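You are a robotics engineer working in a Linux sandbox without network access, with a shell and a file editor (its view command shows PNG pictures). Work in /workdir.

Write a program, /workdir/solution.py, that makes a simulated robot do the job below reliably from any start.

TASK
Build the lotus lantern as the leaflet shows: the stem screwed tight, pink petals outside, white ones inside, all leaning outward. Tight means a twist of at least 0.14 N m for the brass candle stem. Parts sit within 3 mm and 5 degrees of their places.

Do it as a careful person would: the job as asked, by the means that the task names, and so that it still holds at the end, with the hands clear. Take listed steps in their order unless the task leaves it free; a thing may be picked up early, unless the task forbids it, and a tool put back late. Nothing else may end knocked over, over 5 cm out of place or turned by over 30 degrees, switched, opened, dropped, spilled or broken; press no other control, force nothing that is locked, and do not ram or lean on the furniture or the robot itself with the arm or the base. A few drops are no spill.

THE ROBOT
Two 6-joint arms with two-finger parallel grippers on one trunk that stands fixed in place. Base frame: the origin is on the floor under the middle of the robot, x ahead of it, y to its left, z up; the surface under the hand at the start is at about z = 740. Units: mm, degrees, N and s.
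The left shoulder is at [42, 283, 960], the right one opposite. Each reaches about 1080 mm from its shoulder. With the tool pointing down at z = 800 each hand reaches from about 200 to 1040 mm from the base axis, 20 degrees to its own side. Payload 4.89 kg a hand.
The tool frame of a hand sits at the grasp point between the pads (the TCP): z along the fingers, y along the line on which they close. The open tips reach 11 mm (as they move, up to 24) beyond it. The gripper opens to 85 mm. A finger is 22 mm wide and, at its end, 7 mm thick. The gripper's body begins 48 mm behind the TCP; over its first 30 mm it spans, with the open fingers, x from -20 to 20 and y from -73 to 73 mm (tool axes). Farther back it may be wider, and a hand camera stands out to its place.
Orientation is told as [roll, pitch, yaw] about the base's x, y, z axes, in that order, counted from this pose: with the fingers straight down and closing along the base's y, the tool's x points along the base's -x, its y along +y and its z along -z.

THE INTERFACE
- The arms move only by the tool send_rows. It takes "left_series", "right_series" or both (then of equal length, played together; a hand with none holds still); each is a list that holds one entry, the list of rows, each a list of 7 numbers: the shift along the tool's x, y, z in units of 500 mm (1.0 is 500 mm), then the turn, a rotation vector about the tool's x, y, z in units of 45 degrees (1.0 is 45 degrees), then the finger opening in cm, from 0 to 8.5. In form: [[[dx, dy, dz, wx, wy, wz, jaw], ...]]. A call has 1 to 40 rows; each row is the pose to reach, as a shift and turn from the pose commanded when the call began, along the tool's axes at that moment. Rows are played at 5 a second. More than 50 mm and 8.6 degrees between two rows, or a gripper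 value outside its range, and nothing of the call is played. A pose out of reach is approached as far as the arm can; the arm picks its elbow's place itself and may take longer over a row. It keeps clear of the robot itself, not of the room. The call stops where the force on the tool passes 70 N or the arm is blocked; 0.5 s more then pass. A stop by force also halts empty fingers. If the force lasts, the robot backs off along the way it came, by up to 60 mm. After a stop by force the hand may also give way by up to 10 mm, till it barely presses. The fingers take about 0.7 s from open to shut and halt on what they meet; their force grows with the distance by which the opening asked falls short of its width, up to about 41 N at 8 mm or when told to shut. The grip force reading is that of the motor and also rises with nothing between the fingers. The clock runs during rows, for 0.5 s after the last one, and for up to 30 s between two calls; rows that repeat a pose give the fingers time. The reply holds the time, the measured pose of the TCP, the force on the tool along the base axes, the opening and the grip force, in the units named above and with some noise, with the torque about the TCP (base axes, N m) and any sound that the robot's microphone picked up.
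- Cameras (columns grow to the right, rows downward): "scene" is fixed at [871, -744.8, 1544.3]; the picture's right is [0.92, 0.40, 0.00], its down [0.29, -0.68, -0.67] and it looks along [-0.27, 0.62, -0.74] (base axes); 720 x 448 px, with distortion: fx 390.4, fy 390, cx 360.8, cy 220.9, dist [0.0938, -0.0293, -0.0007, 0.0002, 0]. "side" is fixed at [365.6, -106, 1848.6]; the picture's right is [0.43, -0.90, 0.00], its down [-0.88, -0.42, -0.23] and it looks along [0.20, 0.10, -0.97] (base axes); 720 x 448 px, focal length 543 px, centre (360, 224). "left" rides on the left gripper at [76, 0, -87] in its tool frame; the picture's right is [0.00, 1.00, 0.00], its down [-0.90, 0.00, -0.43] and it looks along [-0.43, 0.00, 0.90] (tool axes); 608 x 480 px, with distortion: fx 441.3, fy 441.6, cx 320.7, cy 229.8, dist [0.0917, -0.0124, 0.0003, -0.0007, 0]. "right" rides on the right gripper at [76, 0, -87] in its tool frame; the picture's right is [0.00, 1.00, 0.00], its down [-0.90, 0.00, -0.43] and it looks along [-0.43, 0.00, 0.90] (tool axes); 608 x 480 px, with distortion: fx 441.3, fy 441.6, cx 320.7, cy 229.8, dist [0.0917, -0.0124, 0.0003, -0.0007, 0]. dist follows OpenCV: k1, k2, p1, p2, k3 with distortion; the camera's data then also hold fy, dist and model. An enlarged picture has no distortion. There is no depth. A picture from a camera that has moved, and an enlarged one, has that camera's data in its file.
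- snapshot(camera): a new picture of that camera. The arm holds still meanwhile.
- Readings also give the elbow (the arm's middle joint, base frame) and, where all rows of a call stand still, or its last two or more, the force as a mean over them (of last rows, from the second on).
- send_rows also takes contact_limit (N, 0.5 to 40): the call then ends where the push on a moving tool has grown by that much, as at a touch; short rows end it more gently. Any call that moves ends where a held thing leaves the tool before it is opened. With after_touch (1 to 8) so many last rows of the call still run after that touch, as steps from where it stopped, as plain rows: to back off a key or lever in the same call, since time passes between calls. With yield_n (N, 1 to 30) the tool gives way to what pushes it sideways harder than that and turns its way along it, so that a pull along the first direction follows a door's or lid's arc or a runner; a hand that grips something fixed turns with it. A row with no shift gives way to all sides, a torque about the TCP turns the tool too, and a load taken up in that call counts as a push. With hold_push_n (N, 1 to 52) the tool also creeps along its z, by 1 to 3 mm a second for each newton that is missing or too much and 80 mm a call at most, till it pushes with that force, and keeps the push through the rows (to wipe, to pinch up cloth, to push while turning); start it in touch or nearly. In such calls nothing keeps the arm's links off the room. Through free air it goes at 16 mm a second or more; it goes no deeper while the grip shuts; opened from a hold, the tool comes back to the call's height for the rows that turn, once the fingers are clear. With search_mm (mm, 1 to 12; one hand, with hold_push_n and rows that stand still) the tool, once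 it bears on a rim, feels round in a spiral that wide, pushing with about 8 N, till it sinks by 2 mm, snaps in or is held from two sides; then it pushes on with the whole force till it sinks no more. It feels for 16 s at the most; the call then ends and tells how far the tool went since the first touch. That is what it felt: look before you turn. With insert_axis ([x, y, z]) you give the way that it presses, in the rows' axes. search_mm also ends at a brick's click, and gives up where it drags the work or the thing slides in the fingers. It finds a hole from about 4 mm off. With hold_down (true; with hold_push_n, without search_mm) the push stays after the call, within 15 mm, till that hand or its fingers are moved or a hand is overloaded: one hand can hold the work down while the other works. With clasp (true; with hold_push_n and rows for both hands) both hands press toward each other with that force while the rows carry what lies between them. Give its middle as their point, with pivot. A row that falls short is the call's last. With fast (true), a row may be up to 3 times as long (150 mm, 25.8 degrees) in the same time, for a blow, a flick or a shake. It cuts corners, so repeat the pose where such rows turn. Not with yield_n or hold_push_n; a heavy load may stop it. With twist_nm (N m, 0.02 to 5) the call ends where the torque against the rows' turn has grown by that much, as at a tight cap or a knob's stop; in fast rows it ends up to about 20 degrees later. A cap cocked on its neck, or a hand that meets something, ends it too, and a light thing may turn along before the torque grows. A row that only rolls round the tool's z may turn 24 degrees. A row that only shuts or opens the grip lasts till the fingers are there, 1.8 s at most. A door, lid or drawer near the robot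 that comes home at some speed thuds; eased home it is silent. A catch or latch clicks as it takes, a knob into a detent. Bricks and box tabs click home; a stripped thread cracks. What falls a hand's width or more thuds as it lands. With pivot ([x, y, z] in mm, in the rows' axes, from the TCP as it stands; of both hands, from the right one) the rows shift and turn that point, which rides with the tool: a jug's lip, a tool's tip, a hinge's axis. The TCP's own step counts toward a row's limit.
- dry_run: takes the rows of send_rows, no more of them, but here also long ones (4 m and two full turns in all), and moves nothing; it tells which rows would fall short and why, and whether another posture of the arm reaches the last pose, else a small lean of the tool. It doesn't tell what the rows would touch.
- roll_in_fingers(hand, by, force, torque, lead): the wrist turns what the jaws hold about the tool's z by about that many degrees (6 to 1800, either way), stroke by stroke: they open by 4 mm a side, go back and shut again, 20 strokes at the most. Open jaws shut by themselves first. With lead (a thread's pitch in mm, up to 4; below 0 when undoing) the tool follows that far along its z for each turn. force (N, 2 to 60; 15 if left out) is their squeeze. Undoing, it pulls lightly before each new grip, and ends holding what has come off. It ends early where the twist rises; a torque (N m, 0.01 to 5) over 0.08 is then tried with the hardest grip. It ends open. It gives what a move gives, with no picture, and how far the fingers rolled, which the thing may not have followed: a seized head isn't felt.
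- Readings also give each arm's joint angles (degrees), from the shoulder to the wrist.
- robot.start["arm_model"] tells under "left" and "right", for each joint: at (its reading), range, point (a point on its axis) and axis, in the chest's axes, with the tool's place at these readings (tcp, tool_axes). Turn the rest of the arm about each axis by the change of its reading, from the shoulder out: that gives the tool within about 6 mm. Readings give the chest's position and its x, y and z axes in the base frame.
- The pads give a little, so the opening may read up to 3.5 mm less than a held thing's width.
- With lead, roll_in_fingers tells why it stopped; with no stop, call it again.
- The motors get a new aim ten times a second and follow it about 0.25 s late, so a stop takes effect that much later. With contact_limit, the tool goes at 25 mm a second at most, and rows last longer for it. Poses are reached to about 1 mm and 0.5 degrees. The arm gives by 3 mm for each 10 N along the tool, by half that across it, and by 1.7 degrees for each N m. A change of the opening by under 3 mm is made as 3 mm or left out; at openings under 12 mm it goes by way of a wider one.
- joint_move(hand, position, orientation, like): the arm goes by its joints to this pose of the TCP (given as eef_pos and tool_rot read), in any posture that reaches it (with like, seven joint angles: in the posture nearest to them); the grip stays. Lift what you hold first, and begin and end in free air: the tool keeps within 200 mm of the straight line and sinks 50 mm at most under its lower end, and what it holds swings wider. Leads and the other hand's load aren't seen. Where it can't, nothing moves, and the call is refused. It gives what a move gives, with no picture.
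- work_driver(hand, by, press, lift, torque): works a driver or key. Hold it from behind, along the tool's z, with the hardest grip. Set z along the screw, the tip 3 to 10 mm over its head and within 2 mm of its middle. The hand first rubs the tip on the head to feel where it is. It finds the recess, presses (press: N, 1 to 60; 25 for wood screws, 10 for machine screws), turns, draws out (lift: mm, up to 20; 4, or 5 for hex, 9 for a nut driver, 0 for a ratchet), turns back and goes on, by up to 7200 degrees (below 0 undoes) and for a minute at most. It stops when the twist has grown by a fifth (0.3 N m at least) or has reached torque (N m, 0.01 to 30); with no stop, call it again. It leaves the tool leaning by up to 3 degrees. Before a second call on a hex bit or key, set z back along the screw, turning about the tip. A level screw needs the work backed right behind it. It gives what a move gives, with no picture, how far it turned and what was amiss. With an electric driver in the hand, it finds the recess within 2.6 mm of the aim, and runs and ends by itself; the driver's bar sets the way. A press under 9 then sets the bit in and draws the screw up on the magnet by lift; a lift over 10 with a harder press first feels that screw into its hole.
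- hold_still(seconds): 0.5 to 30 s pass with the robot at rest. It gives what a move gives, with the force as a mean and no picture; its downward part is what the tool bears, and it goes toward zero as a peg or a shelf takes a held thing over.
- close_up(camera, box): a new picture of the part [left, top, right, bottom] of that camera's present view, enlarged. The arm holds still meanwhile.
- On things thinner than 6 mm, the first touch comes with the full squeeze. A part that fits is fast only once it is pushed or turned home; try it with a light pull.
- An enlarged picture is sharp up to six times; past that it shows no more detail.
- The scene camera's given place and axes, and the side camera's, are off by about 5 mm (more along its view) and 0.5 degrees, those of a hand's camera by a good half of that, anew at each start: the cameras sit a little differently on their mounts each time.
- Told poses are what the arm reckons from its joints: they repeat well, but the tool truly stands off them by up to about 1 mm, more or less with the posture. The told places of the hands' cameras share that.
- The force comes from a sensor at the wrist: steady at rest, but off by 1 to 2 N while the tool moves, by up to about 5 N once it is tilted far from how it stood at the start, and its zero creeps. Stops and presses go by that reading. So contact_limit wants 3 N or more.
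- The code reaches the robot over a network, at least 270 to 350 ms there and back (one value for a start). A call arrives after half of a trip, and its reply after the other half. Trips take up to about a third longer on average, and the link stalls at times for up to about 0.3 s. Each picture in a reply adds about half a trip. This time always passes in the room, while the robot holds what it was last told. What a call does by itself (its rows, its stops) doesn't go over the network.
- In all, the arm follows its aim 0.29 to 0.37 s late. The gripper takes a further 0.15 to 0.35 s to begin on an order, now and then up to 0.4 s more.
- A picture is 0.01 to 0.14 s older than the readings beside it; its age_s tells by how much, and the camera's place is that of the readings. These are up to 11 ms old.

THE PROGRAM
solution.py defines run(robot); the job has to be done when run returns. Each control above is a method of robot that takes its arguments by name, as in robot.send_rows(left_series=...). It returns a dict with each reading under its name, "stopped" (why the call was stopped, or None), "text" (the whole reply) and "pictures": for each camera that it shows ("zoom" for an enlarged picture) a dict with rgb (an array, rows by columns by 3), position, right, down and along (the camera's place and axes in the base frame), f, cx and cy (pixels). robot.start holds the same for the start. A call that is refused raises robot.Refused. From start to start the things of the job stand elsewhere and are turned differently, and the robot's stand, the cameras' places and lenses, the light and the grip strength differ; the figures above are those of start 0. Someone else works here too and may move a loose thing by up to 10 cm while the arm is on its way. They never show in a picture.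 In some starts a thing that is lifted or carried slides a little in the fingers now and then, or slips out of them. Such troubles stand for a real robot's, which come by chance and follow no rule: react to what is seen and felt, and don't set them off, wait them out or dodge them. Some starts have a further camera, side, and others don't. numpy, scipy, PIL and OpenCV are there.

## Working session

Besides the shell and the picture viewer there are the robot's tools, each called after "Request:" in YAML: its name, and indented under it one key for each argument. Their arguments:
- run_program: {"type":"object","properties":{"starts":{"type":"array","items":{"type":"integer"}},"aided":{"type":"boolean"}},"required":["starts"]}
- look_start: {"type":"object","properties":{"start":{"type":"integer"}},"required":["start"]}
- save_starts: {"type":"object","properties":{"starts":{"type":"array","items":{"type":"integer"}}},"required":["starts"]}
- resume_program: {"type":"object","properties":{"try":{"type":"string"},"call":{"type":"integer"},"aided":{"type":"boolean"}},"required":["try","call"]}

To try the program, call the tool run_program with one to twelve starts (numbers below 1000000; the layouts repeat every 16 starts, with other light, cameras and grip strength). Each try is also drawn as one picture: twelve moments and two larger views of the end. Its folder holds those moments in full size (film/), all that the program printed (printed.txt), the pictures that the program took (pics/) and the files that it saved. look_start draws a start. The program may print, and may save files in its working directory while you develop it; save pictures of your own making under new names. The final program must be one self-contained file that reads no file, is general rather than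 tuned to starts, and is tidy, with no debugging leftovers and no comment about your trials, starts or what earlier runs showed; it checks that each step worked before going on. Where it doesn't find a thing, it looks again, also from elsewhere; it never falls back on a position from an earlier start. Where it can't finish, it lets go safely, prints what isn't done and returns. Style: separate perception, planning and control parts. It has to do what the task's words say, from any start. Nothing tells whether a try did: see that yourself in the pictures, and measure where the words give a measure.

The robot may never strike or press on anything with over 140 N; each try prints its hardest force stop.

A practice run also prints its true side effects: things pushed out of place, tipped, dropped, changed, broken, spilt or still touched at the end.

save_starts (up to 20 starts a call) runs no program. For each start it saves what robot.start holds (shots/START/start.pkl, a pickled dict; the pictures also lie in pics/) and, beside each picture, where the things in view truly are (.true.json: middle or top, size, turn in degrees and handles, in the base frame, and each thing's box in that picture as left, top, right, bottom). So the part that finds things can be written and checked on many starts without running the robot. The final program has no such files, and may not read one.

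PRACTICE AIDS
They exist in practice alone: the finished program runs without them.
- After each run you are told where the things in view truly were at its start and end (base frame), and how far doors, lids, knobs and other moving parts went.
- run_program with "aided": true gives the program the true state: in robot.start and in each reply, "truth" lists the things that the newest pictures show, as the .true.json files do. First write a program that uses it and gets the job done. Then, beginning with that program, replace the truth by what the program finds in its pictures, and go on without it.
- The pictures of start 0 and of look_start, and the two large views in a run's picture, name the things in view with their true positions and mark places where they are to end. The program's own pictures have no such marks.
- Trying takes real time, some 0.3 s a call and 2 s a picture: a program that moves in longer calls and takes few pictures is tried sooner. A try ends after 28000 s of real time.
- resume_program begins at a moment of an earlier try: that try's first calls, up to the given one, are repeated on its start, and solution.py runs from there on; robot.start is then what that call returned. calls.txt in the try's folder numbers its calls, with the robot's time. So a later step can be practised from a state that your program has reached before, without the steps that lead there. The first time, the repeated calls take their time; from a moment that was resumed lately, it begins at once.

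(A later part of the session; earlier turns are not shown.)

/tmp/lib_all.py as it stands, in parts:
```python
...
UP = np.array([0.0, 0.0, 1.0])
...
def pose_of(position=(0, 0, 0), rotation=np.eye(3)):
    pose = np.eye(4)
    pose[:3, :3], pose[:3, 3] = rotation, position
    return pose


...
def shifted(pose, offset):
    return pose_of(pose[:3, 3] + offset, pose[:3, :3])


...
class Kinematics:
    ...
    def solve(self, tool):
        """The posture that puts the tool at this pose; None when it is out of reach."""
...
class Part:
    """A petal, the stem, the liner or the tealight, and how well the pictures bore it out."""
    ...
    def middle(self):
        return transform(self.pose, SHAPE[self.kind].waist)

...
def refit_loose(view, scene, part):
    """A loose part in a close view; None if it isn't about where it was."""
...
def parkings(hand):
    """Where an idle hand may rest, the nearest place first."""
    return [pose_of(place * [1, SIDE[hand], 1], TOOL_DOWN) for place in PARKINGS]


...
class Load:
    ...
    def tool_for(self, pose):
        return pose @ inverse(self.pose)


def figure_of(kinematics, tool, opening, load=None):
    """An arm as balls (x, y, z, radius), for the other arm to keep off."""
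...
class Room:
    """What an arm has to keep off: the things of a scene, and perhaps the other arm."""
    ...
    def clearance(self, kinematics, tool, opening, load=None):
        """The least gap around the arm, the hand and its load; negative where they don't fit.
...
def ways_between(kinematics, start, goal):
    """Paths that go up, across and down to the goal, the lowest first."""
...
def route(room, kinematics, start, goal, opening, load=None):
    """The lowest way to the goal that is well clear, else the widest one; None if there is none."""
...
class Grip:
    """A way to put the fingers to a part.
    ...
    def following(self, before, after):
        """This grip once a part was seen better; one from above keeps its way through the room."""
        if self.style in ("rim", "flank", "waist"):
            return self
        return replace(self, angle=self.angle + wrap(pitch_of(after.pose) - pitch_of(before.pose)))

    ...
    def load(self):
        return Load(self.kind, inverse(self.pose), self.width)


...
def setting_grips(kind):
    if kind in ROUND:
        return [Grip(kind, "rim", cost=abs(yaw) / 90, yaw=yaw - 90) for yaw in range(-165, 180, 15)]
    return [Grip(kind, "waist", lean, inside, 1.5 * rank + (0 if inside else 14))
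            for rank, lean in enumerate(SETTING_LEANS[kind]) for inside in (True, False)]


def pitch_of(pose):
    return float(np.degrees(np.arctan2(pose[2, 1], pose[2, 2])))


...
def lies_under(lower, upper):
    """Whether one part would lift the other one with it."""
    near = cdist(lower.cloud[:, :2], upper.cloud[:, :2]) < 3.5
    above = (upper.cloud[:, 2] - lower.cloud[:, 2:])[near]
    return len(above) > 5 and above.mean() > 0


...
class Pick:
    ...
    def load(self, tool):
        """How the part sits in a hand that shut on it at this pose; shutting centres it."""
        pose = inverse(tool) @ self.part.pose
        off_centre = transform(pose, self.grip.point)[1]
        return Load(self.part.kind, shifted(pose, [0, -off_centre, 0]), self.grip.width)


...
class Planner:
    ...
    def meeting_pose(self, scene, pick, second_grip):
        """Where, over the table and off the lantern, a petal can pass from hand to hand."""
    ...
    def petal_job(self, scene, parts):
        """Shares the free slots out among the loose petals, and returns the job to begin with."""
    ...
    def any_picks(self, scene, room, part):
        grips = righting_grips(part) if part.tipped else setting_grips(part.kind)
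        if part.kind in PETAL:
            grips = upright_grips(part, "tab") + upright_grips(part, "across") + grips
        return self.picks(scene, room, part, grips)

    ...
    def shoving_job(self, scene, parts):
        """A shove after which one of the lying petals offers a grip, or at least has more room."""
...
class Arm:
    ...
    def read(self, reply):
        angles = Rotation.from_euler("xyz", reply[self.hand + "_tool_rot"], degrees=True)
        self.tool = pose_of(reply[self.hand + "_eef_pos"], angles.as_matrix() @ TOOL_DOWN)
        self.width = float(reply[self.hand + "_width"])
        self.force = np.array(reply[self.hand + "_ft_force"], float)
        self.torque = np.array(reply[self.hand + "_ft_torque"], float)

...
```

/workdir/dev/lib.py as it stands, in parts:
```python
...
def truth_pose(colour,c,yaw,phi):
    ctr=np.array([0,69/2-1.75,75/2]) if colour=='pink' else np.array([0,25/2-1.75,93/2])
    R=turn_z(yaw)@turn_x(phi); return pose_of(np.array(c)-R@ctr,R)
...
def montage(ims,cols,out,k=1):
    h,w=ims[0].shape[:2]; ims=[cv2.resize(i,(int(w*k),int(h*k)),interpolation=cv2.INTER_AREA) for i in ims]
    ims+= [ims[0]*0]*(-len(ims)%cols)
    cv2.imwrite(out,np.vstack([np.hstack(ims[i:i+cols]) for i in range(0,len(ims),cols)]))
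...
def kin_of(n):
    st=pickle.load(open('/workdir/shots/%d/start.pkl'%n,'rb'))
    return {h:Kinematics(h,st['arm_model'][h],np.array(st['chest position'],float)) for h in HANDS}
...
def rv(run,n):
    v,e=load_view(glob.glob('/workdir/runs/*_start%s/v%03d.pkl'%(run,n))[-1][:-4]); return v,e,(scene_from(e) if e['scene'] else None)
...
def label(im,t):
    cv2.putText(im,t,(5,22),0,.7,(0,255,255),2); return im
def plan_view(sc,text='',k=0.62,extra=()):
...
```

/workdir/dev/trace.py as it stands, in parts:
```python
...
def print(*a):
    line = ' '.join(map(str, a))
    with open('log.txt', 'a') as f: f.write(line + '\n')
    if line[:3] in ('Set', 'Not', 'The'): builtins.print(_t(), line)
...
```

```bash
cd /workdir && dev/build.sh >/dev/null 2>&1; cat dev/build.sh; cat dev/trace.py; cat dev/lib.py | head -120; grep -E "Setback|JOB|laid|!!|SURVEY" runs/025_start3/log.txt | cut -c1-220 | head -70
```

```text
#!/bin/bash
# usage: dev/build.sh [extra files] -> solution.py
cd /workdir
python3 - "$@" <<'P'
import glob,sys
parts=[open(f).read().strip('\n') for f in sorted(glob.glob('src/*.py'))+sys.argv[1:]]
open('solution.py','w').write('\n\n\n'.join(parts)+'\n')
P
python3 -m py_compile solution.py && wc -l solution.py
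import pickle, time
np.set_printoptions(precision=1, suppress=True, linewidth=200)
import builtins
def print(*a):
    line = ' '.join(map(str, a))
    with open('log.txt', 'a') as f: f.write(line + '\n')
    if line[:3] in ('Set', 'Not', 'The'): builtins.print(_t(), line)
_B = []
def _t():
    return '%4.0f' % _B[0].body.reply['time_s']
def _rpy(p): return Rotation.from_matrix(p[:3, :3]).as_euler('xyz', degrees=True)
def _d(a, b):
    d = inverse(a) @ b
    return '%s %s' % (d[:3, 3], _rpy(d))
_KEEP = ('rgb', 'hand', 'tool', 'opening', 'pose', 'focal', 'centre', 'distortion', 'size')
_n = [0]
def _scene(sc):
    return None if sc is None else dict(base=sc.base, leaflet=sc.leaflet, racks=[(RACKS.index(s), p) for s, p in sc.racks], loose=[(p.kind, p.pose, p.support) for p in sc.loose], filled=list(sc.filled), ground=sc.ground)
def _wrap(cls, name, before=None, after=None):
    old = getattr(cls, name)
    def new(self, *a, **k):
        c = before(self, *a, **k) if before else None
        r = old(self, *a, **k)
        if after: after(self, r, c, *a, **k)
        return r
    setattr(cls, name, new)
def _wrapf(name, after):
    old = globals()[name]
    def new(*a, **k):
        r = old(*a, **k); after(r, *a, **k); return r
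    globals()[name] = new
def _look(self, v, c, hand, points=None):
    _n[0] += 1; v.n = _n[0]
    d = {k: v.__dict__[k] for k in _KEEP}
    arms = {h: (a.tool, a.width, a.mount, a.load and (a.load.kind, a.load.pose, a.load.width)) for h, a in self.arms.items()}
    pickle.dump((d, dict(scene=_scene(_B[0].scene), arms=arms, t=self.reply['time_s'])), open('v%03d.pkl' % _n[0], 'wb'))
_wrap(Body, 'look', after=_look)
_wrap(Builder, '__init__', after=lambda self, r, c, robot: _B.append(self))
def _job(self, job):
    p = job.pick; g = p.grip
    print(_t(), 'JOB', p.part.kind, p.part.middle.round(), '%.2f' % p.part.support, p.hand, g.style, g.angle, 'in' if g.camera_inside else 'out', 'c%.0f' % p.cost, '->', job.place, 
          job.second_grip and (job.second_grip.angle, job.second_grip.camera_inside, job.meeting[:3, 3].round()), 'cpu %.0f' % time.process_time())
_wrap(Builder, 'do', before=_job)
_wrap(Builder, 'shove', before=lambda self, j: print(_t(), 'JOB shove', j.hand, j.tool[:3, 3], 'lean %.0f' % angle_between(j.tool[:3, 2], -UP), j.shift, 'cpu %.0f' % time.process_time()))
_wrap(Scout, 'survey', after=lambda self, r, c: print(_t(), 'SURVEY v%d' % _n[0], 'base', self.scene.base[:2, 3], '%.1f' % azimuth(self.scene.base[:3, 0]), 'leaflet', self.scene.leaflet is not None, 'racks', len(self.scene.racks), ' '.join('%s%.2f' % (p.kind[0], p.support) for p in self.scene.loose)))
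_wrapf('refit_loose', lambda r, v, sc, p: print(_t(), '  loose v%d' % v.n, r and ('%.2f' % r.support, _d(pose_of(p.middle, p.pose[:3, :3]), pose_of(r.middle, r.pose[:3, :3])))))
_wrap(Builder, 'see_load', before=lambda self, hand, **k: Part(self.arms[hand].load.kind, self.arms[hand].held),
      after=lambda self, r, p, hand, **k: print(_t(), '  held v%d %.2f' % (_n[0], r.support), _d(pose_of(p.middle, p.pose[:3, :3]), pose_of(r.middle, r.pose[:3, :3]))))
_wrapf('refit_base', lambda r, vs, *a, **k: print(_t(), '  base v%d %.2f %.0f' % (_n[0], r.support, r.evidence), r.values[[0, 1, 5]]))
_wrapf('fit_rings', lambda r, vs, p, *a, **k: print(_t(), '  rings v%d %.2f' % (_n[0], r.support), _d(p.pose, r.pose)) if len(a) > 1 else None)
_wrapf('fit_seated', lambda r, vs, sc, place: print(_t(), '  seated v%d' % _n[0], place, '%.2f' % r.support, _d(sc.seat(place, 0), r.pose)))
_wrap(Body, 'grasp', after=lambda self, r, c, hand, load: print(_t(), '  grasp', hand, self.arms[hand].width, self.reply[hand + '_grip_force']))
_wrap(Body, 'roll', after=lambda self, r, c, hand, **k: print(_t(), '  roll', self.reply.get('fingers rolled'), self.reply['stopped'], self.arms[hand].tool[:3, 3], self.reply[hand + '_joint angles'][6]))
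_wrap(Builder, 'reach_for', after=lambda self, r, c, pick: print(_t(), '  reach', (inverse(pick.tool) @ self.arms[pick.hand].tool)[:3, 3], 'tips %.1f' % tip_height(self.scene, self.arms[pick.hand].tool, pick.grip.width)))
_M = [None]
def _into(self, hand, mouth, *a, **k): _M[0] = mouth
_wrap(Builder, 'feel_into', before=_into, after=lambda *a, **k: _M.__setitem__(0, None))
def _fw0(self, hand, *a, **k):
    arm = self.arms[hand]
    return (inverse(_M[0]) @ arm.held)[:3, 3] if _M[0] is not None and arm.load else arm.tool
def _fw(self, r, c, hand, goal, **k):
    arm = self.arms[hand]
    if c.shape == (3,): print(_t(), '  press', c, '->', (inverse(_M[0]) @ arm.held)[:3, 3], r, arm.force)
    elif r: print(_t(), '  touch', (inverse(goal) @ arm.tool)[:3, 3], arm.force)
_wrap(Body, 'feel_way', before=_fw0, after=_fw)
def _in(self, r, c, reply):
    s = reply.get('stopped'); extra = [l for l in reply['text'].split('\n') if 'sound' in l.lower() or 'heard' in l.lower()]
    if (s and 'as much as was asked' not in s) or extra: print(_t(), '  !!', s, extra)
_wrap(Body, 'take_in', after=_in)
_wrap(Builder, 'lay_down', after=lambda self, r, c, hand: print(_t(), '  laid', self.scene.loose[-1].middle))
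MOST_SETBACKS = 4
import glob,os,pickle,json,sys
_src=''.join(open(f).read()+'\n' for f in sorted(glob.glob('/workdir/src/*.py')))
open('/tmp/lib_all.py','w').write(_src)
exec(compile(_src,'/tmp/lib_all.py','exec'))
np.set_printoptions(precision=2,suppress=True,linewidth=170)
def view_of(pic,hand,pos,opening=85,mount=CAMERA_MOUNT):
    Rc=Rotation.from_matrix(np.c_[pic['right'],pic['down'],pic['along']]).as_matrix()
    return View(pic,hand,pose_of(pos,Rc@CAMERA_MOUNT[:3,:3].T),opening,mount)
def draw(view,shape,pose,im=None,k=1):
    if im is None: im=cv2.resize(view.rgb[:,:,::-1],None,fx=k,fy=k,interpolation=cv2.INTER_CUBIC)
    e=shape.edges(transform(inverse(pose),view.eye)); P=transform(pose,e.points); ok=e.visible&view.sees(P)
    for p,w in zip(view.project(P)[ok],e.weight[ok]):
        cv2.circle(im,tuple((((p+.5)*k-.5)*16).astype(int)),14,(255,0,0) if w==1 else (0,255,0) if w<.5 else (0,0,255),-1,cv2.LINE_AA,4)
    return im
def load_view(f):
    d,extra=pickle.load(open(f+'.pkl','rb')); v=View.__new__(View); v.__dict__.update(d); return v,extra
def truth_pose(colour,c,yaw,phi):
    ctr=np.array([0,69/2-1.75,75/2]) if colour=='pink' else np.array([0,25/2-1.75,93/2])
    R=turn_z(yaw)@turn_x(phi); return pose_of(np.array(c)-R@ctr,R)
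def rpy(p): return Rotation.from_matrix(p[:3,:3]).as_euler('xyz',degrees=True)
def montage(ims,cols,out,k=1):
    h,w=ims[0].shape[:2]; ims=[cv2.resize(i,(int(w*k),int(h*k)),interpolation=cv2.INTER_AREA) for i in ims]
    ims+= [ims[0]*0]*(-len(ims)%cols)
    cv2.imwrite(out,np.vstack([np.hstack(ims[i:i+cols]) for i in range(0,len(ims),cols)]))
def survey(n):
    f=glob.glob('/workdir/runs/00[78]_start%d/survey.pkl'%(n+16))[0]
    return [view_of(p,h,e) for h,p,e,r in pickle.load(open(f,'rb'))]
def truths(n):
    T={}
    for f in glob.glob('/workdir/shots/%d/pics/*.true.json'%(n%16)):
        for t in json.load(open(f))['things']: T[(t['name'],tuple(t['centre']))]=t
    return list(T.values())
def ctr_of(p):
    if p.kind in PETAL: return transform(p.pose,[0,69/2-1.75,75/2] if p.kind=='pink' else [0,25/2-1.75,93/2])
    return p.pose[:3,3]-[0,0,SHAPE[p.kind].height/2]
def compare(p,T):
    c=ctr_of(p); t=min([t for t in T if p.kind in t['name']],key=lambda t:np.linalg.norm(c-t['centre']))
    d=c-t['centre']
    if p.kind in PETAL: return np.linalg.norm(d[:2]),d[2],wrap(azimuth(p.pose[:3,0])-t['yaw']),angle_between(p.pose[:3,2],UP)-t['tilt']
    return np.linalg.norm(d[:2]),d[2],0,0
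def unpack(d):
    v=View.__new__(View); v.__dict__.update(d); return v
def calibrated(n):
    f='/tmp/cal%d.pkl'%n
    vs,cal,base,truth=pickle.load(open(glob.glob('/workdir/runs/01[45]_start%d/survey.pkl'%(n+32))[0],'rb'))
    vs=[unpack(d) for d in vs]; cal=[unpack(d) for d in cal]
    if not os.path.exists(f): pickle.dump(calibrate(cal,base),open(f,'wb'))
    m,base=pickle.load(open(f,'rb'))[:2]; k=0
    for v in vs+cal: v.pose=v.tool@m[v.hand]
    return vs,cal,base,m,k
def scene_of(n):
    f='/tmp/scene%d.pkl'%n
    if not os.path.exists(f):
        vs,cal,base,m,k=calibrated(n); sc=Scene(base,find_leaflet(vs,base),find_racks(vs))
        sc.loose=[find_round(k,vs,sc) for k in ROUND]
        for k in PETAL: sc.loose+=find_petals(k,vs,sc)
        pickle.dump((sc.base,sc.leaflet,[(RACKS.index(s),p) for s,p in sc.racks],[(p.kind,p.pose,p.support) for p in sc.loose]),open(f,'wb'))
    b,l,r,ps=pickle.load(open(f,'rb')); sc=Scene(b,l,[(RACKS[i],p) for i,p in r],[Part(*p) for p in ps]); sc.outline_ground(); return sc
def kin_of(n):
    st=pickle.load(open('/workdir/shots/%d/start.pkl'%n,'rb'))
    return {h:Kinematics(h,st['arm_model'][h],np.array(st['chest position'],float)) for h in HANDS}
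def scene_from(e):
    d=e['scene']; return Scene(d['base'],d['leaflet'],[(RACKS[i],p) for i,p in d['racks']],[Part(*p) for p in d['loose']],list(d['filled']),d['ground'])
def rv(run,n):
    v,e=load_view(glob.glob('/workdir/runs/*_start%s/v%03d.pkl'%(run,n))[-1][:-4]); return v,e,(scene_from(e) if e['scene'] else None)
def held_of(e,hand=None):
    for h,a in e['arms'].items():
        if a[3] and hand in (None,h): return Part(a[3][0],a[0]@a[3][1])
def label(im,t):
    cv2.putText(im,t,(5,22),0,.7,(0,255,255),2); return im
def plan_view(sc,text='',k=0.62,extra=()):
    im=np.full((int(760*k),int(1200*k),3),90,np.uint8)
    def px(P): P=np.atleast_2d(P); return np.c_[(560-P[:,1])*k,(1020-P[:,0])*k].astype(np.int32)
    cv2.polylines(im,[px(sc.ground[:,0])],True,(160,160,160),1)
    for s,p in sc.racks: cv2.fillConvexPoly(im,cv2.convexHull(px(transform(p,box_corners([*-s.half,0],[*s.half,0])))),(90,150,200))
    cv2.fillConvexPoly(im,px(transform(sc.base,circle(85))),(80,150,80))
    if sc.leaflet is not None: cv2.fillConvexPoly(im,cv2.convexHull(px(transform(sc.leaflet,box_corners([0,-210,0],[190,210,0])))),(200,200,200))
    for p in sc.built+sc.loose:
        c={'pink':(200,130,255),'white':(255,255,255),'stem':(0,200,230),'liner':(0,100,200),'tealight':(230,255,230)}[p.kind]
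        cv2.fillConvexPoly(im,cv2.convexHull(px(p.cloud)),c)
        if p.kind in PETAL: cv2.circle(im,tuple(px(transform(p.pose,[0,0,6]))[0]),4,(0,200,255),-1)
    for P in extra: cv2.polylines(im,[cv2.convexHull(px(P))],True,(0,0,255),1)
    return label(im,text)
1066 SURVEY v6 base [646.2 -65.2] -33.5 leaflet True racks 2 w0.73 w0.67 w0.65 w0.63 w0.57 w0.55
1066 JOB white [ 764. -362.  800.] 0.73 right waist -12 in c6 -> ('white', 5) None cpu 13
1096   !! None ['heard: thud']
Setback: the white petal left the right hand.
1119 SURVEY v17 base [646.2 -65.2] -33.5 leaflet True racks 2 w0.65 w0.63 w0.63 w0.61 w0.57 w0.52
1119 JOB white [480. -99. 743.] 0.57 right tab 109.15474065025552 out c-0 -> ('white', 1) (15, True, array([ 480., -218.,  815.])) cpu 29
Setback: the white petal left the left hand.
1238 SURVEY v33 base [646.2 -65.2] -33.5 leaflet True racks 2 w0.66 w0.64 w0.64 w0.62 w0.61 w0.58
1238 JOB white [470.  46. 743.] 0.61 left tab 109.25873123113864 out c-0 -> ('white', 1) (15, True, array([480., 118., 815.])) cpu 57
1292   !! None ['heard: thud']
Setback: the white petal left the right hand.
1376 SURVEY v53 base [646.2 -65.2] -33.5 leaflet True racks 2 w0.64 w0.62 w0.60 w0.59 w0.57 w0.52
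1376 JOB white [ 490. -270.  742.] 0.60 right tab 109.36751403149958 out c-1 -> ('white', 4) (15, True, array([ 550., -286.,  815.])) cpu 88
Setback: the white petal left the left hand.
1522 SURVEY v73 base [646.2 -65.2] -33.5 leaflet True racks 2 w0.66 w0.66 w0.63 w0.56 w0.58 w0.51
1522 JOB white [ 432. -182.  743.] 0.66 right tab 109.0939403826867 in c0 -> ('white', 3) (15, True, array([ 480., -218.,  815.])) cpu 124
Setback: the white petal left the left hand.
1706 SURVEY v97 base [646.2 -65.2] -33.5 leaflet True racks 2 w0.65 w0.63 w0.53 w0.56 w0.54 w0.40
1706 JOB white [ 542. -211.  832.] 0.40 right waist -5 in c9 -> ('white', 4) None cpu 168
Setback: the white petal isn't where it was.
1878 SURVEY v124 base [646.2 -65.2] -33.5 leaflet True racks 2 w0.65 w0.61 w0.59 w0.39 w0.55 w0.49
1878 JOB white [ 599. -211.  748.] 0.59 left tab -74.61849631057005 out c3 -> ('white', 4) (15, True, array([ 550., -286.,  815.])) cpu 221
Setback: the left hand has no clear way.
1928   laid [471.8  48.5 771.6]
2021 SURVEY v143 base [646.2 -65.2] -33.5 leaflet True racks 2 w0.65 w0.62 w0.52 w0.48 w0.64 w0.57
2021 JOB white [ 535. -539.  743.] 0.65 right tab 108.97338235269596 out c-2 -> ('white', 0) (15, True, array([ 550., -421.,  815.])) cpu 256
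2084   !! None ['heard: thud']
Setback: the white petal left the left hand.
2205 SURVEY v167 base [646.2 -65.2] -33.5 leaflet True racks 2 w0.63 w0.54 w0.53 w0.56 w0.49 w0.55
2205 JOB white [574. -93. 829.] 0.49 right tab -159.26819110033003 in c3 -> ('white', 5) (-5, True, array([480., 118., 870.])) cpu 300
Setback: the white petal isn't where it was.
```

```bash
cd /workdir && grep -n -A14 "^1878 JOB" runs/025_start3/log.txt | cut -c1-200; cat dev/z3.py; cat dev/resume.py; cat dev/z1.py; ls runs/025_start3 | grep -v "^v"; tail -40 runs/025_start3/printed.txt | cut -c1-250
```

```text
181:1878 JOB white [ 599. -211.  748.] 0.59 left tab -74.61849631057005 out c3 -> ('white', 4) (15, True, array([ 550., -286.,  815.])) cpu 221
182-1897   loose v125 ('0.84', '[ 1.   0.3 -0.8] [-1.2  0.4  0.7]')
183-1904   touch [-0.3  0.3 -3.9] [ 0.7 -0.4  0.6]
184-1904   reach [-0.3  0.3  0.9] tips -0.4
185-1906   grasp left 16.3 36.4
186-Setback: the left hand has no clear way.
187-1924   touch [-8.6 -0.2 -7.5] [0.9 3.5 5.7]
188-1928   laid [471.8  48.5 771.6]
189-1953   seated v135 ('pink', 0) 0.58 [0.1 0.3 0.1] [-2.9  0.6  1.6]
190-1953   seated v135 ('pink', 2) 0.63 [ 0.5 -1.7  0.1] [-3.5 -0.9  0.2]
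191-1953   seated v135 ('pink', 1) 0.51 [ 2.1 -1.3 -0. ] [-4.1 -1.5 -0.3]
192-1953   seated v135 ('pink', 5) 0.67 [-1.2 -0.6 -1.6] [-2.8  0.2  0.6]
193-1953   seated v135 ('pink', 4) 0.67 [ 0.9 -0.9 -0.9] [-3.  -0.4  1.5]
194-1953   seated v135 ('pink', 3) 0.54 [-0.6 -1.2 -0.2] [-3.2  1.6  2.8]
195-1953   base v135 0.40 206 [ 0.8 -0.5  0.6]
_RADII = [125, 105, 115, 85, 135, 70]
_set = Builder.set_petal
def _drop(self, hand, place):
    if not _RADII: return _set(self, hand, place)
    r = _RADII.pop(0); arm = self.arms[hand]
    self.park(OTHER[hand])
    path = self.way_to(hand, arm.load.tool_for(shifted(self.scene.seat(place, lean=0), HOVER * UP)))
    if not path: return _set(self, hand, place)
    fine = [p for a, b in zip([arm.aim] + path, path) for p in line(a, b, 6)]
    dist = [np.linalg.norm((Part('white', p @ arm.load.pose).middle - self.scene.base[:3, 3])[:2]) for p in fine]
    k = next((i for i, d in enumerate(dist) if d < r), len(fine) - 1)
    self.body.play({hand: fine[:k + 1][::-3][::-1] if max(gap_between(a, b)[1] for a, b in zip(fine, fine[3:])) < 8.3 else fine[:k + 1]})
    print(_t(), 'INJECT', r, Part('white', arm.held).middle, 'pitch %.0f' % angle_between(arm.held[:3, 2], UP))
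    arm.opening = min(85, arm.width + 25)
    self.body.move(hand, arm.aim, settle=3)
Builder.set_petal = _drop
def _truth(self, r, c):
    for t in self.body.robot.snapshot(camera='scene').get('truth', []):
        d = np.linalg.norm(np.array(t['centre'][:2]) - self.scene.base[:2, 3])
        if 'white' in t['name'] and d < 260: print('      truth', t['centre'], t['yaw'], t.get('tilt'), 'r%.0f' % d)
    for p in self.scene.loose:
        if np.linalg.norm((p.middle - self.scene.base[:3, 3])[:2]) < 260: print('      found', p.kind, transform(p.pose, [0, 10.75, 46.5]), '%.0f %.0f %.2f' % (azimuth(p.pose[:3, 0]), angle_between(p.pose[:3, 2], UP), p.support))
_wrap(Scout, 'survey', after=_truth)
_wrap(Scout, 'look_round', after=lambda self, r, c, spot, *a: print(_t(), '  round v%d' % _n[0], spot, len(r)))
MOST_SETBACKS = 12
_step = Builder.step
def _limited(self):
    global MOST_SETBACKS
    try: r = _step(self); _limited.n = 0; return r
    except Setback as s:
        _limited.n = getattr(_limited, 'n', 0) + ('to be had' in str(s) or "isn't where" in str(s))
        if _limited.n >= 2: MOST_SETBACKS = 0
        raise
Builder.step = _limited
def run(robot):
    b = _resume(robot, 3, '/workdir/runs/022_start3/v138.pkl'); print('filled', b.scene.filled)
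    print('The end', b.build())
# dev: carry on from a saved moment
def _resume(robot, n, pkl):
    st = pickle.load(open('/workdir/shots/%d/start.pkl' % n, 'rb'))
    robot.start = {**st, **robot.start, 'pictures': st['pictures']}
    b = Builder(robot); e = pickle.load(open(pkl, 'rb'))[1]; d = e['scene']
    b.scene = Scene(d['base'], d['leaflet'], [(RACKS[i], p) for i, p in d['racks']], [Part(*p) for p in d['loose']], list(d['filled']), d['ground'])
    for h in HANDS: b.arms[h].mount = e['arms'][h][2]
    return b
# dev: injected drops to exercise the recovery
_lift = Builder.lift
_count = {}
_PLAN = {'stem': {1: 55}, 'liner': {1: 70}, 'tealight': {1: 60}, 'pink': {2: 0, 5: 35}, 'white': {2: 0, 5: 35}}
def _drop(self, hand):
    _lift(self, hand)
    arm = self.arms[hand]; kind = arm.load.kind
    _count[kind] = _count.get(kind, 0) + 1
    tilt = _PLAN[kind].get(_count[kind])
    if tilt is None: return
    for s in (1, -1):
        goal = arm.aim @ pose_of(rotation=turn_y(s * tilt))
        if arm.can_follow(line(arm.aim, goal)) and self.room_for(hand).clearance(arm.kinematics, goal, arm.gap) > 3:
            self.body.move(hand, goal); break
    print(_t(), 'INJECT', kind, arm.tool[:3, 3])
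    arm.opening = min(85, arm.width + 25)
    self.body.move(hand, arm.aim, settle=3)
Builder.lift = _drop
def _truth(self, r, c):
    for t in self.body.robot.snapshot(camera='scene').get('truth', []):
        if any(k in t['name'] for k in ROUND): print('      truth', t['name'], t['centre'], t.get('tilt'))
    for p in self.scene.loose:
        if p.kind in ROUND: print('      found', p.kind, p.pose[:3, 3] - p.pose[:3, 2] * SHAPE[p.kind].height / 2, '%.0f' % angle_between(p.pose[:3, 2], UP))
_wrap(Scout, 'survey', after=_truth)
_wrap(Scout, 'look_round', after=lambda self, r, c, spot, *a: print(_t(), '  round v%d' % _n[0], spot, len(r)))
calls.txt
film
film.png
log.txt
pics
printed.txt
solution.py
1096 Setback: the white petal left the right hand.
1178 Setback: the white petal left the left hand.
1292 Setback: the white petal left the right hand.
1436 Setback: the white petal left the left hand.
1586 Setback: the white petal left the left hand.
1723 Setback: the white petal isn't where it was.
1908 Setback: the left hand has no clear way.
2084 Setback: the white petal left the left hand.
2223 Setback: the white petal isn't where it was.
2223 The end False
```

```bash
cd /workdir && cat > /tmp/e.py <<'E'
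exec(open('/workdir/dev/lib.py').read())
v,e,sc=rv(3,125)
K=kin_of(3); P=Planner(K)
print([ (p.kind,p.middle.round(),round(p.support,2)) for p in sc.loose])
part=[p for p in sc.loose if np.linalg.norm(p.middle-[599,-211,748])<5][0]
job=P.petal_job(sc,[part]); print(job.pick.hand,job.pick.grip,job.second_grip,job.meeting[:3,3])
pick=job.pick; load=pick.load(pick.tool); sc.loose.remove(part)
start=shifted(pick.tool,55*UP); goal=load.tool_for(job.meeting)
print('start',start,K[pick.hand].solve(start).joints); print('goal',goal,K[pick.hand].solve(goal).joints)
for pk in [e['arms']['right'][0]]+parkings('right'):
    room=Room(sc,figure=figure_of(K['right'],pk,85))
    print(pk[:3,3],[room.clearance(K[pick.hand],t,16,load) for t in (start,goal)])
    for path in ways_between(K[pick.hand],start,goal):
        print('   ',len(path),np.round([room.clearance(K[pick.hand],t,16,load) for t in path]))
E
OMP_NUM_THREADS=1 python3 /tmp/e.py; grep -E "truth|found|SURVEY" runs/025_start3/log.txt | cut -c1-120 | tail -50
```

```text
[('white', array([ 535., -539.,  743.]), 0.65), ('white', array([ 735., -224.,  743.]), 0.61), ('white', array([ 599., -211.,  748.]), 0.59), ('white', array([ 595., -152.,  777.]), 0.39), ('white', array([622., -16., 768.]), 0.55), ('white', array([601., -74., 768.]), 0.49)]
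right Grip(kind='white', style='tab', angle=-74.61849631057005, camera_inside=True, cost=1.0, yaw=0.0) Grip(kind='white', style='waist', angle=15, camera_inside=True, cost=0.0, yaw=0.0) [ 550.   -285.79  815.  ]
start [[  -0.98   -0.19   -0.01  550.56]
 [  -0.19    0.98    0.06 -220.88]
 [  -0.      0.06   -1.    821.2 ]
 [   0.      0.      0.      1.  ]] [  5.91  20.73 117.91 138.36  86.79  -4.97]
goal [[  -0.     -0.99    0.14  547.12]
 [  -0.71    0.1     0.7  -296.99]
 [  -0.7    -0.1    -0.7   835.16]
 [   0.      0.      0.      1.  ]] [ -22.88   18.86  130.45  137.79   45.81 -114.27]
[ 479.5 -450.3 1049.8] [np.float64(-133.90056897897827), np.float64(-141.8041292966472)]
    12 [-136. -135. -131. -127. -132. -138. -139. -134. -128. -131. -137. -142.]
    17 [-132. -128. -128. -132. -136. -141. -138. -133. -133. -138. -139. -133. -131. -137. -142. -142. -142.]
    18 [-129. -139. -139. -137. -134. -133. -137. -140. -136. -134. -139. -138. -133. -137. -142. -142. -142. -142.]
    21 [-130. -134. -141. -133. -133. -135. -136. -137. -136. -134. -137. -139. -134. -140. -138. -137. -142. -142. -142. -142. -142.]
    24 [-129. -138. -136. -134. -133. -133. -133. -132. -133. -133. -132. -135. -136. -137. -139. -140. -138. -142. -142. -142. -142. -142. -142. -142.]
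    28 [-128. -140. -133. -135. -131. -129. -129. -129. -128. -128. -128. -128. -129. -131. -133. -135. -138. -140. -141. -142. -142. -142. -142. -142. -142. -142. -142. -142.]
    22 [-130. -134. -141. -133. -133. -132. -133. -133. -133. -133. -133. -133. -136. -139. -138. -139. -138. -142. -142. -142. -142. -142.]
    25 [-129. -138. -136. -134. -133. -133. -129. -128. -125. -123. -120. -118. -118. -127. -134. -138. -139. -138. -142. -142. -142. -142. -142. -142. -142.]
    29 [-128. -140. -133. -135. -131. -129. -129. -129. -125. -121. -115. -109. -104. -109. -109. -115. -122. -129. -138. -141. -142. -142. -142. -142. -142. -142. -142. -142.
 -142.]
[ 480. -450. 1050.] [np.float64(-134.07824107388595), np.float64(-141.42810395646717)]
    12 [-136. -135. -131. -127. -132. -138. -139. -133. -128. -132. -137. -141.]
    17 [-132. -128. -128. -132. -137. -141. -138. -132. -133. -139. -139. -133. -132. -137. -141. -141. -141.]
    18 [-129. -139. -139. -136. -133. -133. -138. -140. -136. -134. -140. -138. -132. -137. -141. -141. -141. -141.]
    21 [-131. -134. -141. -133. -133. -135. -136. -137. -136. -133. -137. -139. -135. -140. -137. -137. -141. -141. -141. -141. -141.]
    24 [-129. -137. -136. -134. -133. -133. -133. -133. -133. -133. -133. -135. -136. -138. -138. -140. -137. -141. -141. -141. -141. -141. -141. -141.]
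    28 [-129. -139. -134. -135. -131. -129. -129. -129. -128. -128. -128. -129. -129. -131. -134. -135. -138. -140. -141. -141. -141. -141. -141. -141. -141. -141. -141. -141.]
    22 [-131. -134. -141. -133. -133. -132. -133. -133. -133. -133. -133. -133. -137. -139. -138. -139. -138. -141. -141. -141. -141. -141.]
    25 [-129. -137. -136. -134. -133. -133. -129. -128. -125. -123. -121. -118. -118. -127. -134. -138. -139. -138. -141. -141. -141. -141. -141. -141. -141.]
    29 [-129. -139. -134. -135. -131. -129. -129. -129. -125. -121. -116. -110. -104. -109. -109. -116. -122. -130. -138. -141. -141. -141. -141. -141. -141. -141. -141. -141.
 -141.]
[ 620. -620. 1200.] [np.float64(-76.59370602234563), np.float64(-130.98745739837773)]
    12 [ -70.  -74.  -79.  -84.  -89.  -95. -102. -108. -114. -121. -126. -131.]
    17 [ -72.  -68.  -68.  -62.  -62.  -67.  -73.  -79.  -85.  -91.  -96. -102. -108. -114. -121. -121. -131.]
    18 [ -68.  -68.  -68.  -64.  -66.  -68.  -73.  -79.  -85.  -91.  -96. -102. -108. -113. -118. -118. -120. -131.]
    21 [ -69.  -68.  -70.  -68.  -68.  -62.  -63.  -67.  -73.  -79.  -85.  -91.  -96. -102. -108. -113. -118. -118. -118. -119. -131.]
    24 [ -68.  -68.  -69.  -68.  -68.  -68.  -64.  -64.  -67.  -73.  -79.  -85.  -91.  -96. -102. -108. -113. -118. -118. -118. -118. -118. -119. -131.]
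    28 [ -68.  -69.  -69.  -69.  -73.  -79.  -79.  -79.  -73.  -66.  -69.  -73.  -79.  -85.  -91.  -96. -102. -108. -113. -118. -118. -118. -118. -118. -118. -118. -118. -131.]
    22 [ -69.  -68.  -70.  -68.  -68.  -61.  -63.  -66.  -72.  -78.  -85.  -85.  -92.  -98. -104. -109. -114. -118. -118. -118. -119. -131.]
    25 [ -68.  -68.  -69.  -68.  -68.  -68.  -65.  -61.  -66.  -72.  -78.  -85.  -85.  -92.  -98. -104. -109. -114. -118. -118. -118. -118. -118. -119. -131.]
    29 [ -68.  -69.  -69.  -69.  -73.  -79.  -79.  -79.  -72.  -65.  -66.  -72.  -78.  -85.  -85.  -92.  -98. -104. -109. -114. -118. -118. -118. -118. -118. -118. -118. -118.
 -131.]
[ 330. -600. 1120.] [np.float64(-117.50767179006729), np.float64(-130.64267278412217)]
    12 [-120. -122. -124. -125. -124. -122. -118. -120. -126. -130. -133. -131.]
    17 [-114. -111. -111. -109. -107. -109. -112. -114. -116. -117. -117. -115. -120. -125. -129. -129. -131.]
    18 [-112. -101. -101. -101. -100.  -99. -100. -103. -106. -109. -112. -113. -113. -116. -121. -121. -128. -131.]
    21 [-113. -106.  -98.  -89.  -89.  -89.  -89.  -89.  -90.  -91.  -94.  -98. -102. -105. -108. -110. -111. -111. -119. -128. -131.]
    24 [-112. -103.  -92.  -83.  -76.  -76.  -76.  -80.  -82.  -83.  -82.  -82.  -85.  -89.  -94.  -98. -102. -106. -106. -110. -112. -120. -128. -131.]
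    28 [-111. -101.  -90.  -80.  -74.  -77.  -79.  -79.  -82.  -82.  -81.  -78.  -80.  -84.  -87.  -89.  -90.  -95. -100. -100. -100. -100. -104. -108. -111. -118. -127. -131.]
    22 [-113. -106.  -98.  -89.  -89.  -85.  -81.  -80.  -83.  -90. -103. -103.  -98.  -93.  -99. -105. -109. -111. -111. -119. -128. -131.]
    25 [-112. -103.  -92.  -83.  -76.  -76.  -80.  -83.  -85.  -98. -102.  -94.  -94.  -97. -101. -104. -103. -100. -106. -106. -110. -112. -120. -128. -131.]
    29 [-111. -101.  -90.  -80.  -74.  -77.  -79.  -79.  -82.  -77.  -86.  -88.  -90. -100. -100.  -99.  -96.  -92.  -97.  -98. -100. -100. -100. -104. -108. -111. -118. -127.
 -131.]
      found white [ 440.1 -181.9  745.2] -91 109 0.66
      found white [ 581.2 -180.4  745.3] -24 109 0.56
      found white [602.5 -81.  772.9] -168 113 0.58
      found white [622.6  -9.2 765.5] 173 68 0.51
1706 SURVEY v97 base [646.2 -65.2] -33.5 leaflet True racks 2 w0.65 w0.63 w0.53 w0.56 w0.54 w0.40
      truth [603.0, -82.0, 770.0] -166.0 109 r46
      truth [590.0, -212.0, 745.0] -79.0 75 r157
      truth [583.0, -182.0, 744.0] 158.0 75 r133
      truth [726.0, -220.0, 746.0] 76.0 109 r174
      truth [623.0, -8.0, 765.0] 173.0 68 r62
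      found white [ 727.2 -221.2  745.2] 76 109 0.63
      found white [ 591.6 -213.3  745.5] 103 109 0.53
      found white [602.7 -81.1 769.5] -167 109 0.56
      found white [623.2  -8.7 765.9] 173 68 0.54
      found white [ 548.7 -210.8  827.3] -115 55 0.40
1878 SURVEY v124 base [646.2 -65.2] -33.5 leaflet True racks 2 w0.65 w0.61 w0.59 w0.39 w0.55 w0.49
      truth [603.0, -82.0, 770.0] -166.0 109 r46
      truth [590.0, -212.0, 745.0] -79.0 75 r157
      truth [583.0, -182.0, 744.0] 158.0 75 r133
      truth [726.0, -220.0, 746.0] 76.0 109 r174
      truth [623.0, -8.0, 765.0] 173.0 68 r62
      found white [ 727.1 -221.8  745.7] 76 109 0.61
      found white [ 591.  -212.   745.8] -79 75 0.59
      found white [ 597.3 -146.6  781.8] -163 130 0.39
      found white [623.2  -8.8 765.7] 173 69 0.55
      found white [602.7 -81.2 770.1] -166 110 0.49
2021 SURVEY v143 base [646.2 -65.2] -33.5 leaflet True racks 2 w0.65 w0.62 w0.52 w0.48 w0.64 w0.57
      truth [603.0, -82.0, 770.0] -166.0 109 r46
      truth [471.0, 28.0, 744.0] 2.0 75 r198
      truth [583.0, -182.0, 744.0] 158.0 75 r133
      truth [726.0, -220.0, 746.0] 76.0 109 r174
      truth [623.0, -8.0, 765.0] 173.0 68 r62
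      found white [ 727.4 -221.5  745.2] 76 109 0.62
      found white [ 583.9 -182.1  745.3] -23 109 0.52
      found white [603.6 -81.1 765.8] -166 109 0.48
      found white [470.3  27.8 743.8] 2 75 0.64
      found white [623.2  -8.7 766. ] 173 69 0.57
2205 SURVEY v167 base [646.2 -65.2] -33.5 leaflet True racks 2 w0.63 w0.54 w0.53 w0.56 w0.49 w0.55
      truth [603.0, -82.0, 770.0] -166.0 109 r46
      truth [471.0, 28.0, 744.0] 2.0 75 r198
      truth [674.0, -96.0, 768.0] -53.0 75 r42
      truth [583.0, -182.0, 744.0] 158.0 75 r133
      truth [726.0, -220.0, 746.0] 76.0 109 r174
      truth [623.0, -8.0, 765.0] 173.0 68 r62
      found white [ 727.3 -221.4  745.5] 76 109 0.63
      found white [ 584.1 -181.9  745.3] -23 109 0.54
      found white [469.4  26.5 745.4] -178 109 0.53
      found white [623.1  -8.6 765.8] 173 69 0.56
      found white [570.  -91.3 835.4] -58 144 0.49
      found white [602.7 -81.1 769.8] -167 109 0.55
```

```bash
cd /workdir && cat > /tmp/e.py <<'E'
exec(open('/workdir/dev/lib.py').read())
v,e,sc=rv(3,125)
K=kin_of(3); P=Planner(K)
part=[p for p in sc.loose if np.linalg.norm(p.middle-[599,-211,748])<5][0]
pick=P.pick(sc,Room(sc),part,'left',Grip('white','tab',pitch_of(part.pose),False))
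g2=setting_grips('white')[0]
meeting=P.meeting_pose(sc,pick,g2); print(meeting)
load=pick.load(pick.tool); sc.loose.remove(part)
start=shifted(pick.tool,55*UP); goal=load.tool_for(meeting)
print('start',start,K[pick.hand].solve(start).joints); print('goal',goal,K[pick.hand].solve(goal).joints)
for pk in [e['arms']['right'][0]]+parkings('right'):
    room=Room(sc,figure=figure_of(K['right'],pk,85))
    print(pk[:3,3],[room.clearance(K[pick.hand],t,16,load) for t in (start,goal)])
    for path in ways_between(K[pick.hand],start,goal):
        print('   ',len(path),np.round(min([room.clearance(K[pick.hand],t,16,load) for t in path])))
E
OMP_NUM_THREADS=1 python3 /tmp/e.py
```

```text
[[  -1.     -0.     -0.    550.  ]
 [   0.     -0.87   -0.5  -285.79]
 [   0.     -0.5     0.87  815.  ]
 [   0.      0.      0.      1.  ]]
start [[   0.98    0.19   -0.01  550.56]
 [   0.19   -0.98    0.06 -220.88]
 [   0.     -0.06   -1.    821.2 ]
 [   0.      0.      0.      1.  ]] [  43.59   53.92   57.48  108.77   91.87 -125.49]
goal [[  -0.     -0.99   -0.14  552.88]
 [  -0.71    0.1    -0.7  -274.59]
 [   0.7     0.1    -0.7   835.16]
 [   0.      0.      0.      1.  ]] [ 34.58  52.58  77.12 151.54  49.19 129.49]
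[ 479.5 -450.3 1049.8] [np.float64(6.817645519086968), np.float64(29.008657997385114)]
    33 0.0
    38 3.0
    39 22.0
    42 13.0
    45 19.0
    57 13.0
    60 19.0
[ 480. -450. 1050.] [np.float64(6.817645519086968), np.float64(29.008657997385114)]
    33 0.0
    38 3.0
    39 22.0
    42 13.0
    45 19.0
    57 13.0
    60 19.0
[ 620. -620. 1200.] [np.float64(6.817645519086968), np.float64(29.008657997385114)]
    33 0.0
    38 3.0
    39 22.0
    42 13.0
    45 19.0
    57 13.0
    60 19.0
[ 330. -600. 1120.] [np.float64(6.817645519086968), np.float64(29.008657997385114)]
    33 0.0
    38 3.0
    39 22.0
    42 13.0
    45 19.0
    57 13.0
    60 19.0
```

```bash
cd /workdir && cat > /tmp/e.py <<'E'
exec(open('/workdir/dev/lib.py').read())
v,e,sc=rv(3,125)
K=kin_of(3); P=Planner(K)
part=[p for p in sc.loose if np.linalg.norm(p.middle-[599,-211,748])<5][0]
pick=P.pick(sc,Room(sc),part,'left',Grip('white','tab',pitch_of(part.pose),False))
g2=setting_grips('white')[0]
meeting=P.meeting_pose(sc,pick,g2); print(meeting)
new=refit_loose(v,sc,part); sc.loose[sc.loose.index(part)]=new
pick=P.pick(sc,Room(sc),new,'left',pick.grip.following(part,new)); print(pick.grip, pick.tool, v.tool)
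tool=pick.tool@pose_of([-.3,.3,.9])
load=pick.load(tool); sc.loose.remove(new)
start=shifted(tool,55*UP); goal=load.tool_for(meeting)
print('start',start,K[pick.hand].solve(start).joints); print('goal',goal,K[pick.hand].solve(goal).joints)
print(K['left'].limits)
for pk in [e['arms']['right'][0]]:
    room=Room(sc,figure=figure_of(K['right'],pk,85))
    print(pk[:3,3],[room.clearance(K[pick.hand],t,16,load) for t in (start,goal)])
    for path in ways_between(K[pick.hand],start,goal):
        print('   ',len(path),np.round([room.clearance(K[pick.hand],t,16,load) for t in path]))
    print(route(room,K['left'],start,goal,16.3,load) is None)
print(e['arms'])
E
OMP_NUM_THREADS=1 python3 /tmp/e.py
```

```text
[[  -1.     -0.     -0.    550.  ]
 [   0.     -0.87   -0.5  -285.79]
 [   0.     -0.5     0.87  815.  ]
 [   0.      0.      0.      1.  ]]
Grip(kind='white', style='tab', angle=-75.87926165107818, camera_inside=False, cost=0.0, yaw=0.0) [[   0.98    0.19   -0.01  550.09]
 [   0.19   -0.98    0.07 -222.24]
 [   0.     -0.07   -1.    766.45]
 [   0.      0.      0.      1.  ]] [[   0.98    0.19   -0.01  550.9 ]
 [   0.19   -0.98    0.05 -224.7 ]
 [  -0.     -0.05   -1.    835.8 ]
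 [   0.      0.      0.      1.  ]]
start [[   0.98    0.19   -0.01  549.84]
 [   0.19   -0.98    0.07 -222.53]
 [   0.     -0.07   -1.    820.53]
 [   0.      0.      0.      1.  ]] [  43.85   54.5    56.3   107.53   92.33 -125.36]
goal [[   0.     -0.99   -0.14  552.73]
 [  -0.69    0.1    -0.71 -274.82]
 [   0.72    0.1    -0.69  833.91]
 [   0.      0.      0.      1.  ]] [ 34.37  52.94  77.58 153.24  48.14 129.75]
[[-170.  170.]
 [ -95.  112.]
 [   2.  164.]
 [ -66.  273.]
 [-170.  170.]
 [-175.  175.]]
[ 479.5 -450.3 1049.8] [np.float64(8.34486707759877), np.float64(28.732836493926584)]
    33 [ 6.  5.  4.  3.  7.  5. -1.  1.  9. 16. 23. 27. 27. 25. 24. 22. 22. 22. 20. 20. 28. 25. 24. 30. 27. 27. 32. 36. 34. 31. 28. 25. 29.]
    38 [ 2. 26. 26. 25. 26. 29. 31. 33. 35. 35. 36. 30. 28. 28. 33. 40. 40. 40. 40. 40. 40. 40. 40. 40. 40. 40. 40. 40. 40. 40. 40. 40. 40. 40. 40. 40. 40. 29.]
    39 [21. 40. 40. 40. 40. 40. 40. 40. 40. 40. 40. 40. 40. 40. 40. 40. 40. 40. 40. 40. 40. 40. 40. 40. 40. 40. 40. 40. 40. 40. 40. 40. 40. 40. 40. 40. 40. 40. 29.]
    42 [12. 40. 40. 40. 40. 40. 40. 40. 40. 40. 40. 40. 40. 40. 40. 40. 40. 40. 40. 40. 40. 40. 40. 40. 40. 40. 40. 40. 40. 40. 40. 40. 40. 40. 40. 40. 40. 40. 40. 40. 40. 29.]
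    45 [18. 40. 40. 40. 40. 40. 40. 40. 40. 40. 40. 40. 40. 40. 40. 40. 40. 40. 40. 40. 40. 40. 40. 40. 40. 40. 40. 40. 40. 40. 40. 40. 40. 40. 40. 38. 40. 40. 40. 40. 40. 40.
 40. 40. 29.]
    57 [12. 40. 40. 40. 40. 40. 40. 40. 40. 40. 40. 40. 40. 40. 40. 40. 40. 40. 40. 40. 40. 40. 40. 40. 40. 40. 40. 40. 40. 40. 40. 40. 40. 40. 40. 40. 40. 40. 40. 40. 40. 40.
 40. 40. 40. 40. 40. 40. 40. 40. 40. 40. 40. 40. 40. 40. 29.]
    60 [18. 40. 40. 40. 40. 40. 40. 40. 40. 40. 40. 40. 40. 40. 40. 40. 40. 40. 40. 40. 40. 40. 40. 40. 40. 40. 40. 40. 40. 40. 40. 40. 40. 40. 40. 40. 40. 40. 40. 40. 40. 40.
 40. 40. 40. 40. 40. 40. 40. 39. 36. 37. 40. 40. 40. 40. 40. 40. 40. 29.]
True
{'left': (array([[   0.98,    0.19,   -0.01,  550.9 ],
       [   0.19,   -0.98,    0.05, -224.7 ],
       [  -0.  ,   -0.05,   -1.  ,  835.8 ],
       [   0.  ,    0.  ,    0.  ,    1.  ]]), 85.2, array([[  0.  ,  -0.9 ,  -0.43,  75.8 ],
       [  1.  ,   0.  ,   0.  ,   2.9 ],
       [ -0.  ,  -0.43,   0.9 , -86.66],
       [  0.  ,   0.  ,   0.  ,   1.  ]]), None), 'right': (array([[  -1. ,    0. ,   -0. ,  479.5],
       [   0. ,    1. ,    0. , -450.3],
       [   0. ,    0. ,   -1. , 1049.8],
       [   0. ,    0. ,    0. ,    1. ]]), 84.8, array([[  0.  ,  -0.9 ,  -0.43,  74.24],
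       [  1.  ,   0.  ,   0.  ,  -2.1 ],
       [  0.  ,  -0.43,   0.9 , -81.8 ],
       [  0.  ,   0.  ,   0.  ,   1.  ]]), None)}
```

```bash
cd /workdir && cat > /tmp/e.py <<'E'
exec(open('/workdir/dev/lib.py').read())
import time
v,e,sc=rv(3,168)
K=kin_of(3); P=Planner(K)
sc.loose=[p for p in sc.loose if p.middle[2]<800]
# add the missed one
pose=truth_pose('white',[674,-96,768],-53,-75); sc.loose.append(Part('white',pose,0.6))
print(sc.filled)
cv2.imwrite('/tmp/p.png',plan_view(sc,'',1.5)[300:900,600:1400])
for part in sc.loose:
    if np.linalg.norm((part.middle-sc.base[:3,3])[:2])>160: continue
    t=time.time(); room=Room(sc)
    ps=P.any_picks(sc,room,part)
    print(part.middle.round(),'%.0f'%pitch_of(part.pose),len(ps),[(p.hand,p.grip.style,round(p.grip.angle),round(p.cost)) for p in ps[:5]],[lies_under(part,o) for o in sc.loose if o is not part],'%.1f'%(time.time()-t))
    t=time.time(); s=P.shoving_job(sc,[part]); print('   shove',s and (s.hand,s.tool[:3,3],s.shift),'%.1f'%(time.time()-t))
E
OMP_NUM_THREADS=1 python3 /tmp/e.py; ls runs/025_start3/pics | tail -5
```

```text
[('stem', 0), ('liner', 0), ('tealight', 0), ('pink', 0), ('pink', 2), ('pink', 1), ('pink', 5), ('pink', 4), ('pink', 3)]
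[ 581. -189.  743.] 109 0 [] [False, False, False, False, False] 0.1
   shove ('right', array([ 614.49, -184.9 ,  764.71]), array([-87.,   0.,   0.])) 2.7
[622. -16. 768.] -69 0 [] [False, False, False, np.False_, False] 0.3
   shove None 66.8
[601. -74. 767.] 109 4 [('right', 'tab', 121, 20), ('right', 'tab', 121, 21), ('left', 'tab', 121, 21), ('left', 'tab', 121, 22)] [False, False, False, np.True_, False] 0.3
   shove ('left', array([561.41, -59.72, 791.24]), array([27.,  0.,  0.])) 76.6
[680. -91. 770.] -75 0 [] [False, False, False, False, False] 0.3
   shove None 65.4
908_zoom.png
910_scene.json
910_scene.png
912_zoom.json
912_zoom.png
```

```bash
cd /workdir && cat > /tmp/m.py <<'E'
exec(open('/workdir/dev/lib.py').read())
ims=[label(rv(3,n)[0].rgb[:,:,::-1].copy(),str(n)) for n in range(156,168)]
montage(ims,4,'/tmp/m.png',0.7)
E
OMP_NUM_THREADS=1 python3 /tmp/m.py
```

```text
(no output)
```

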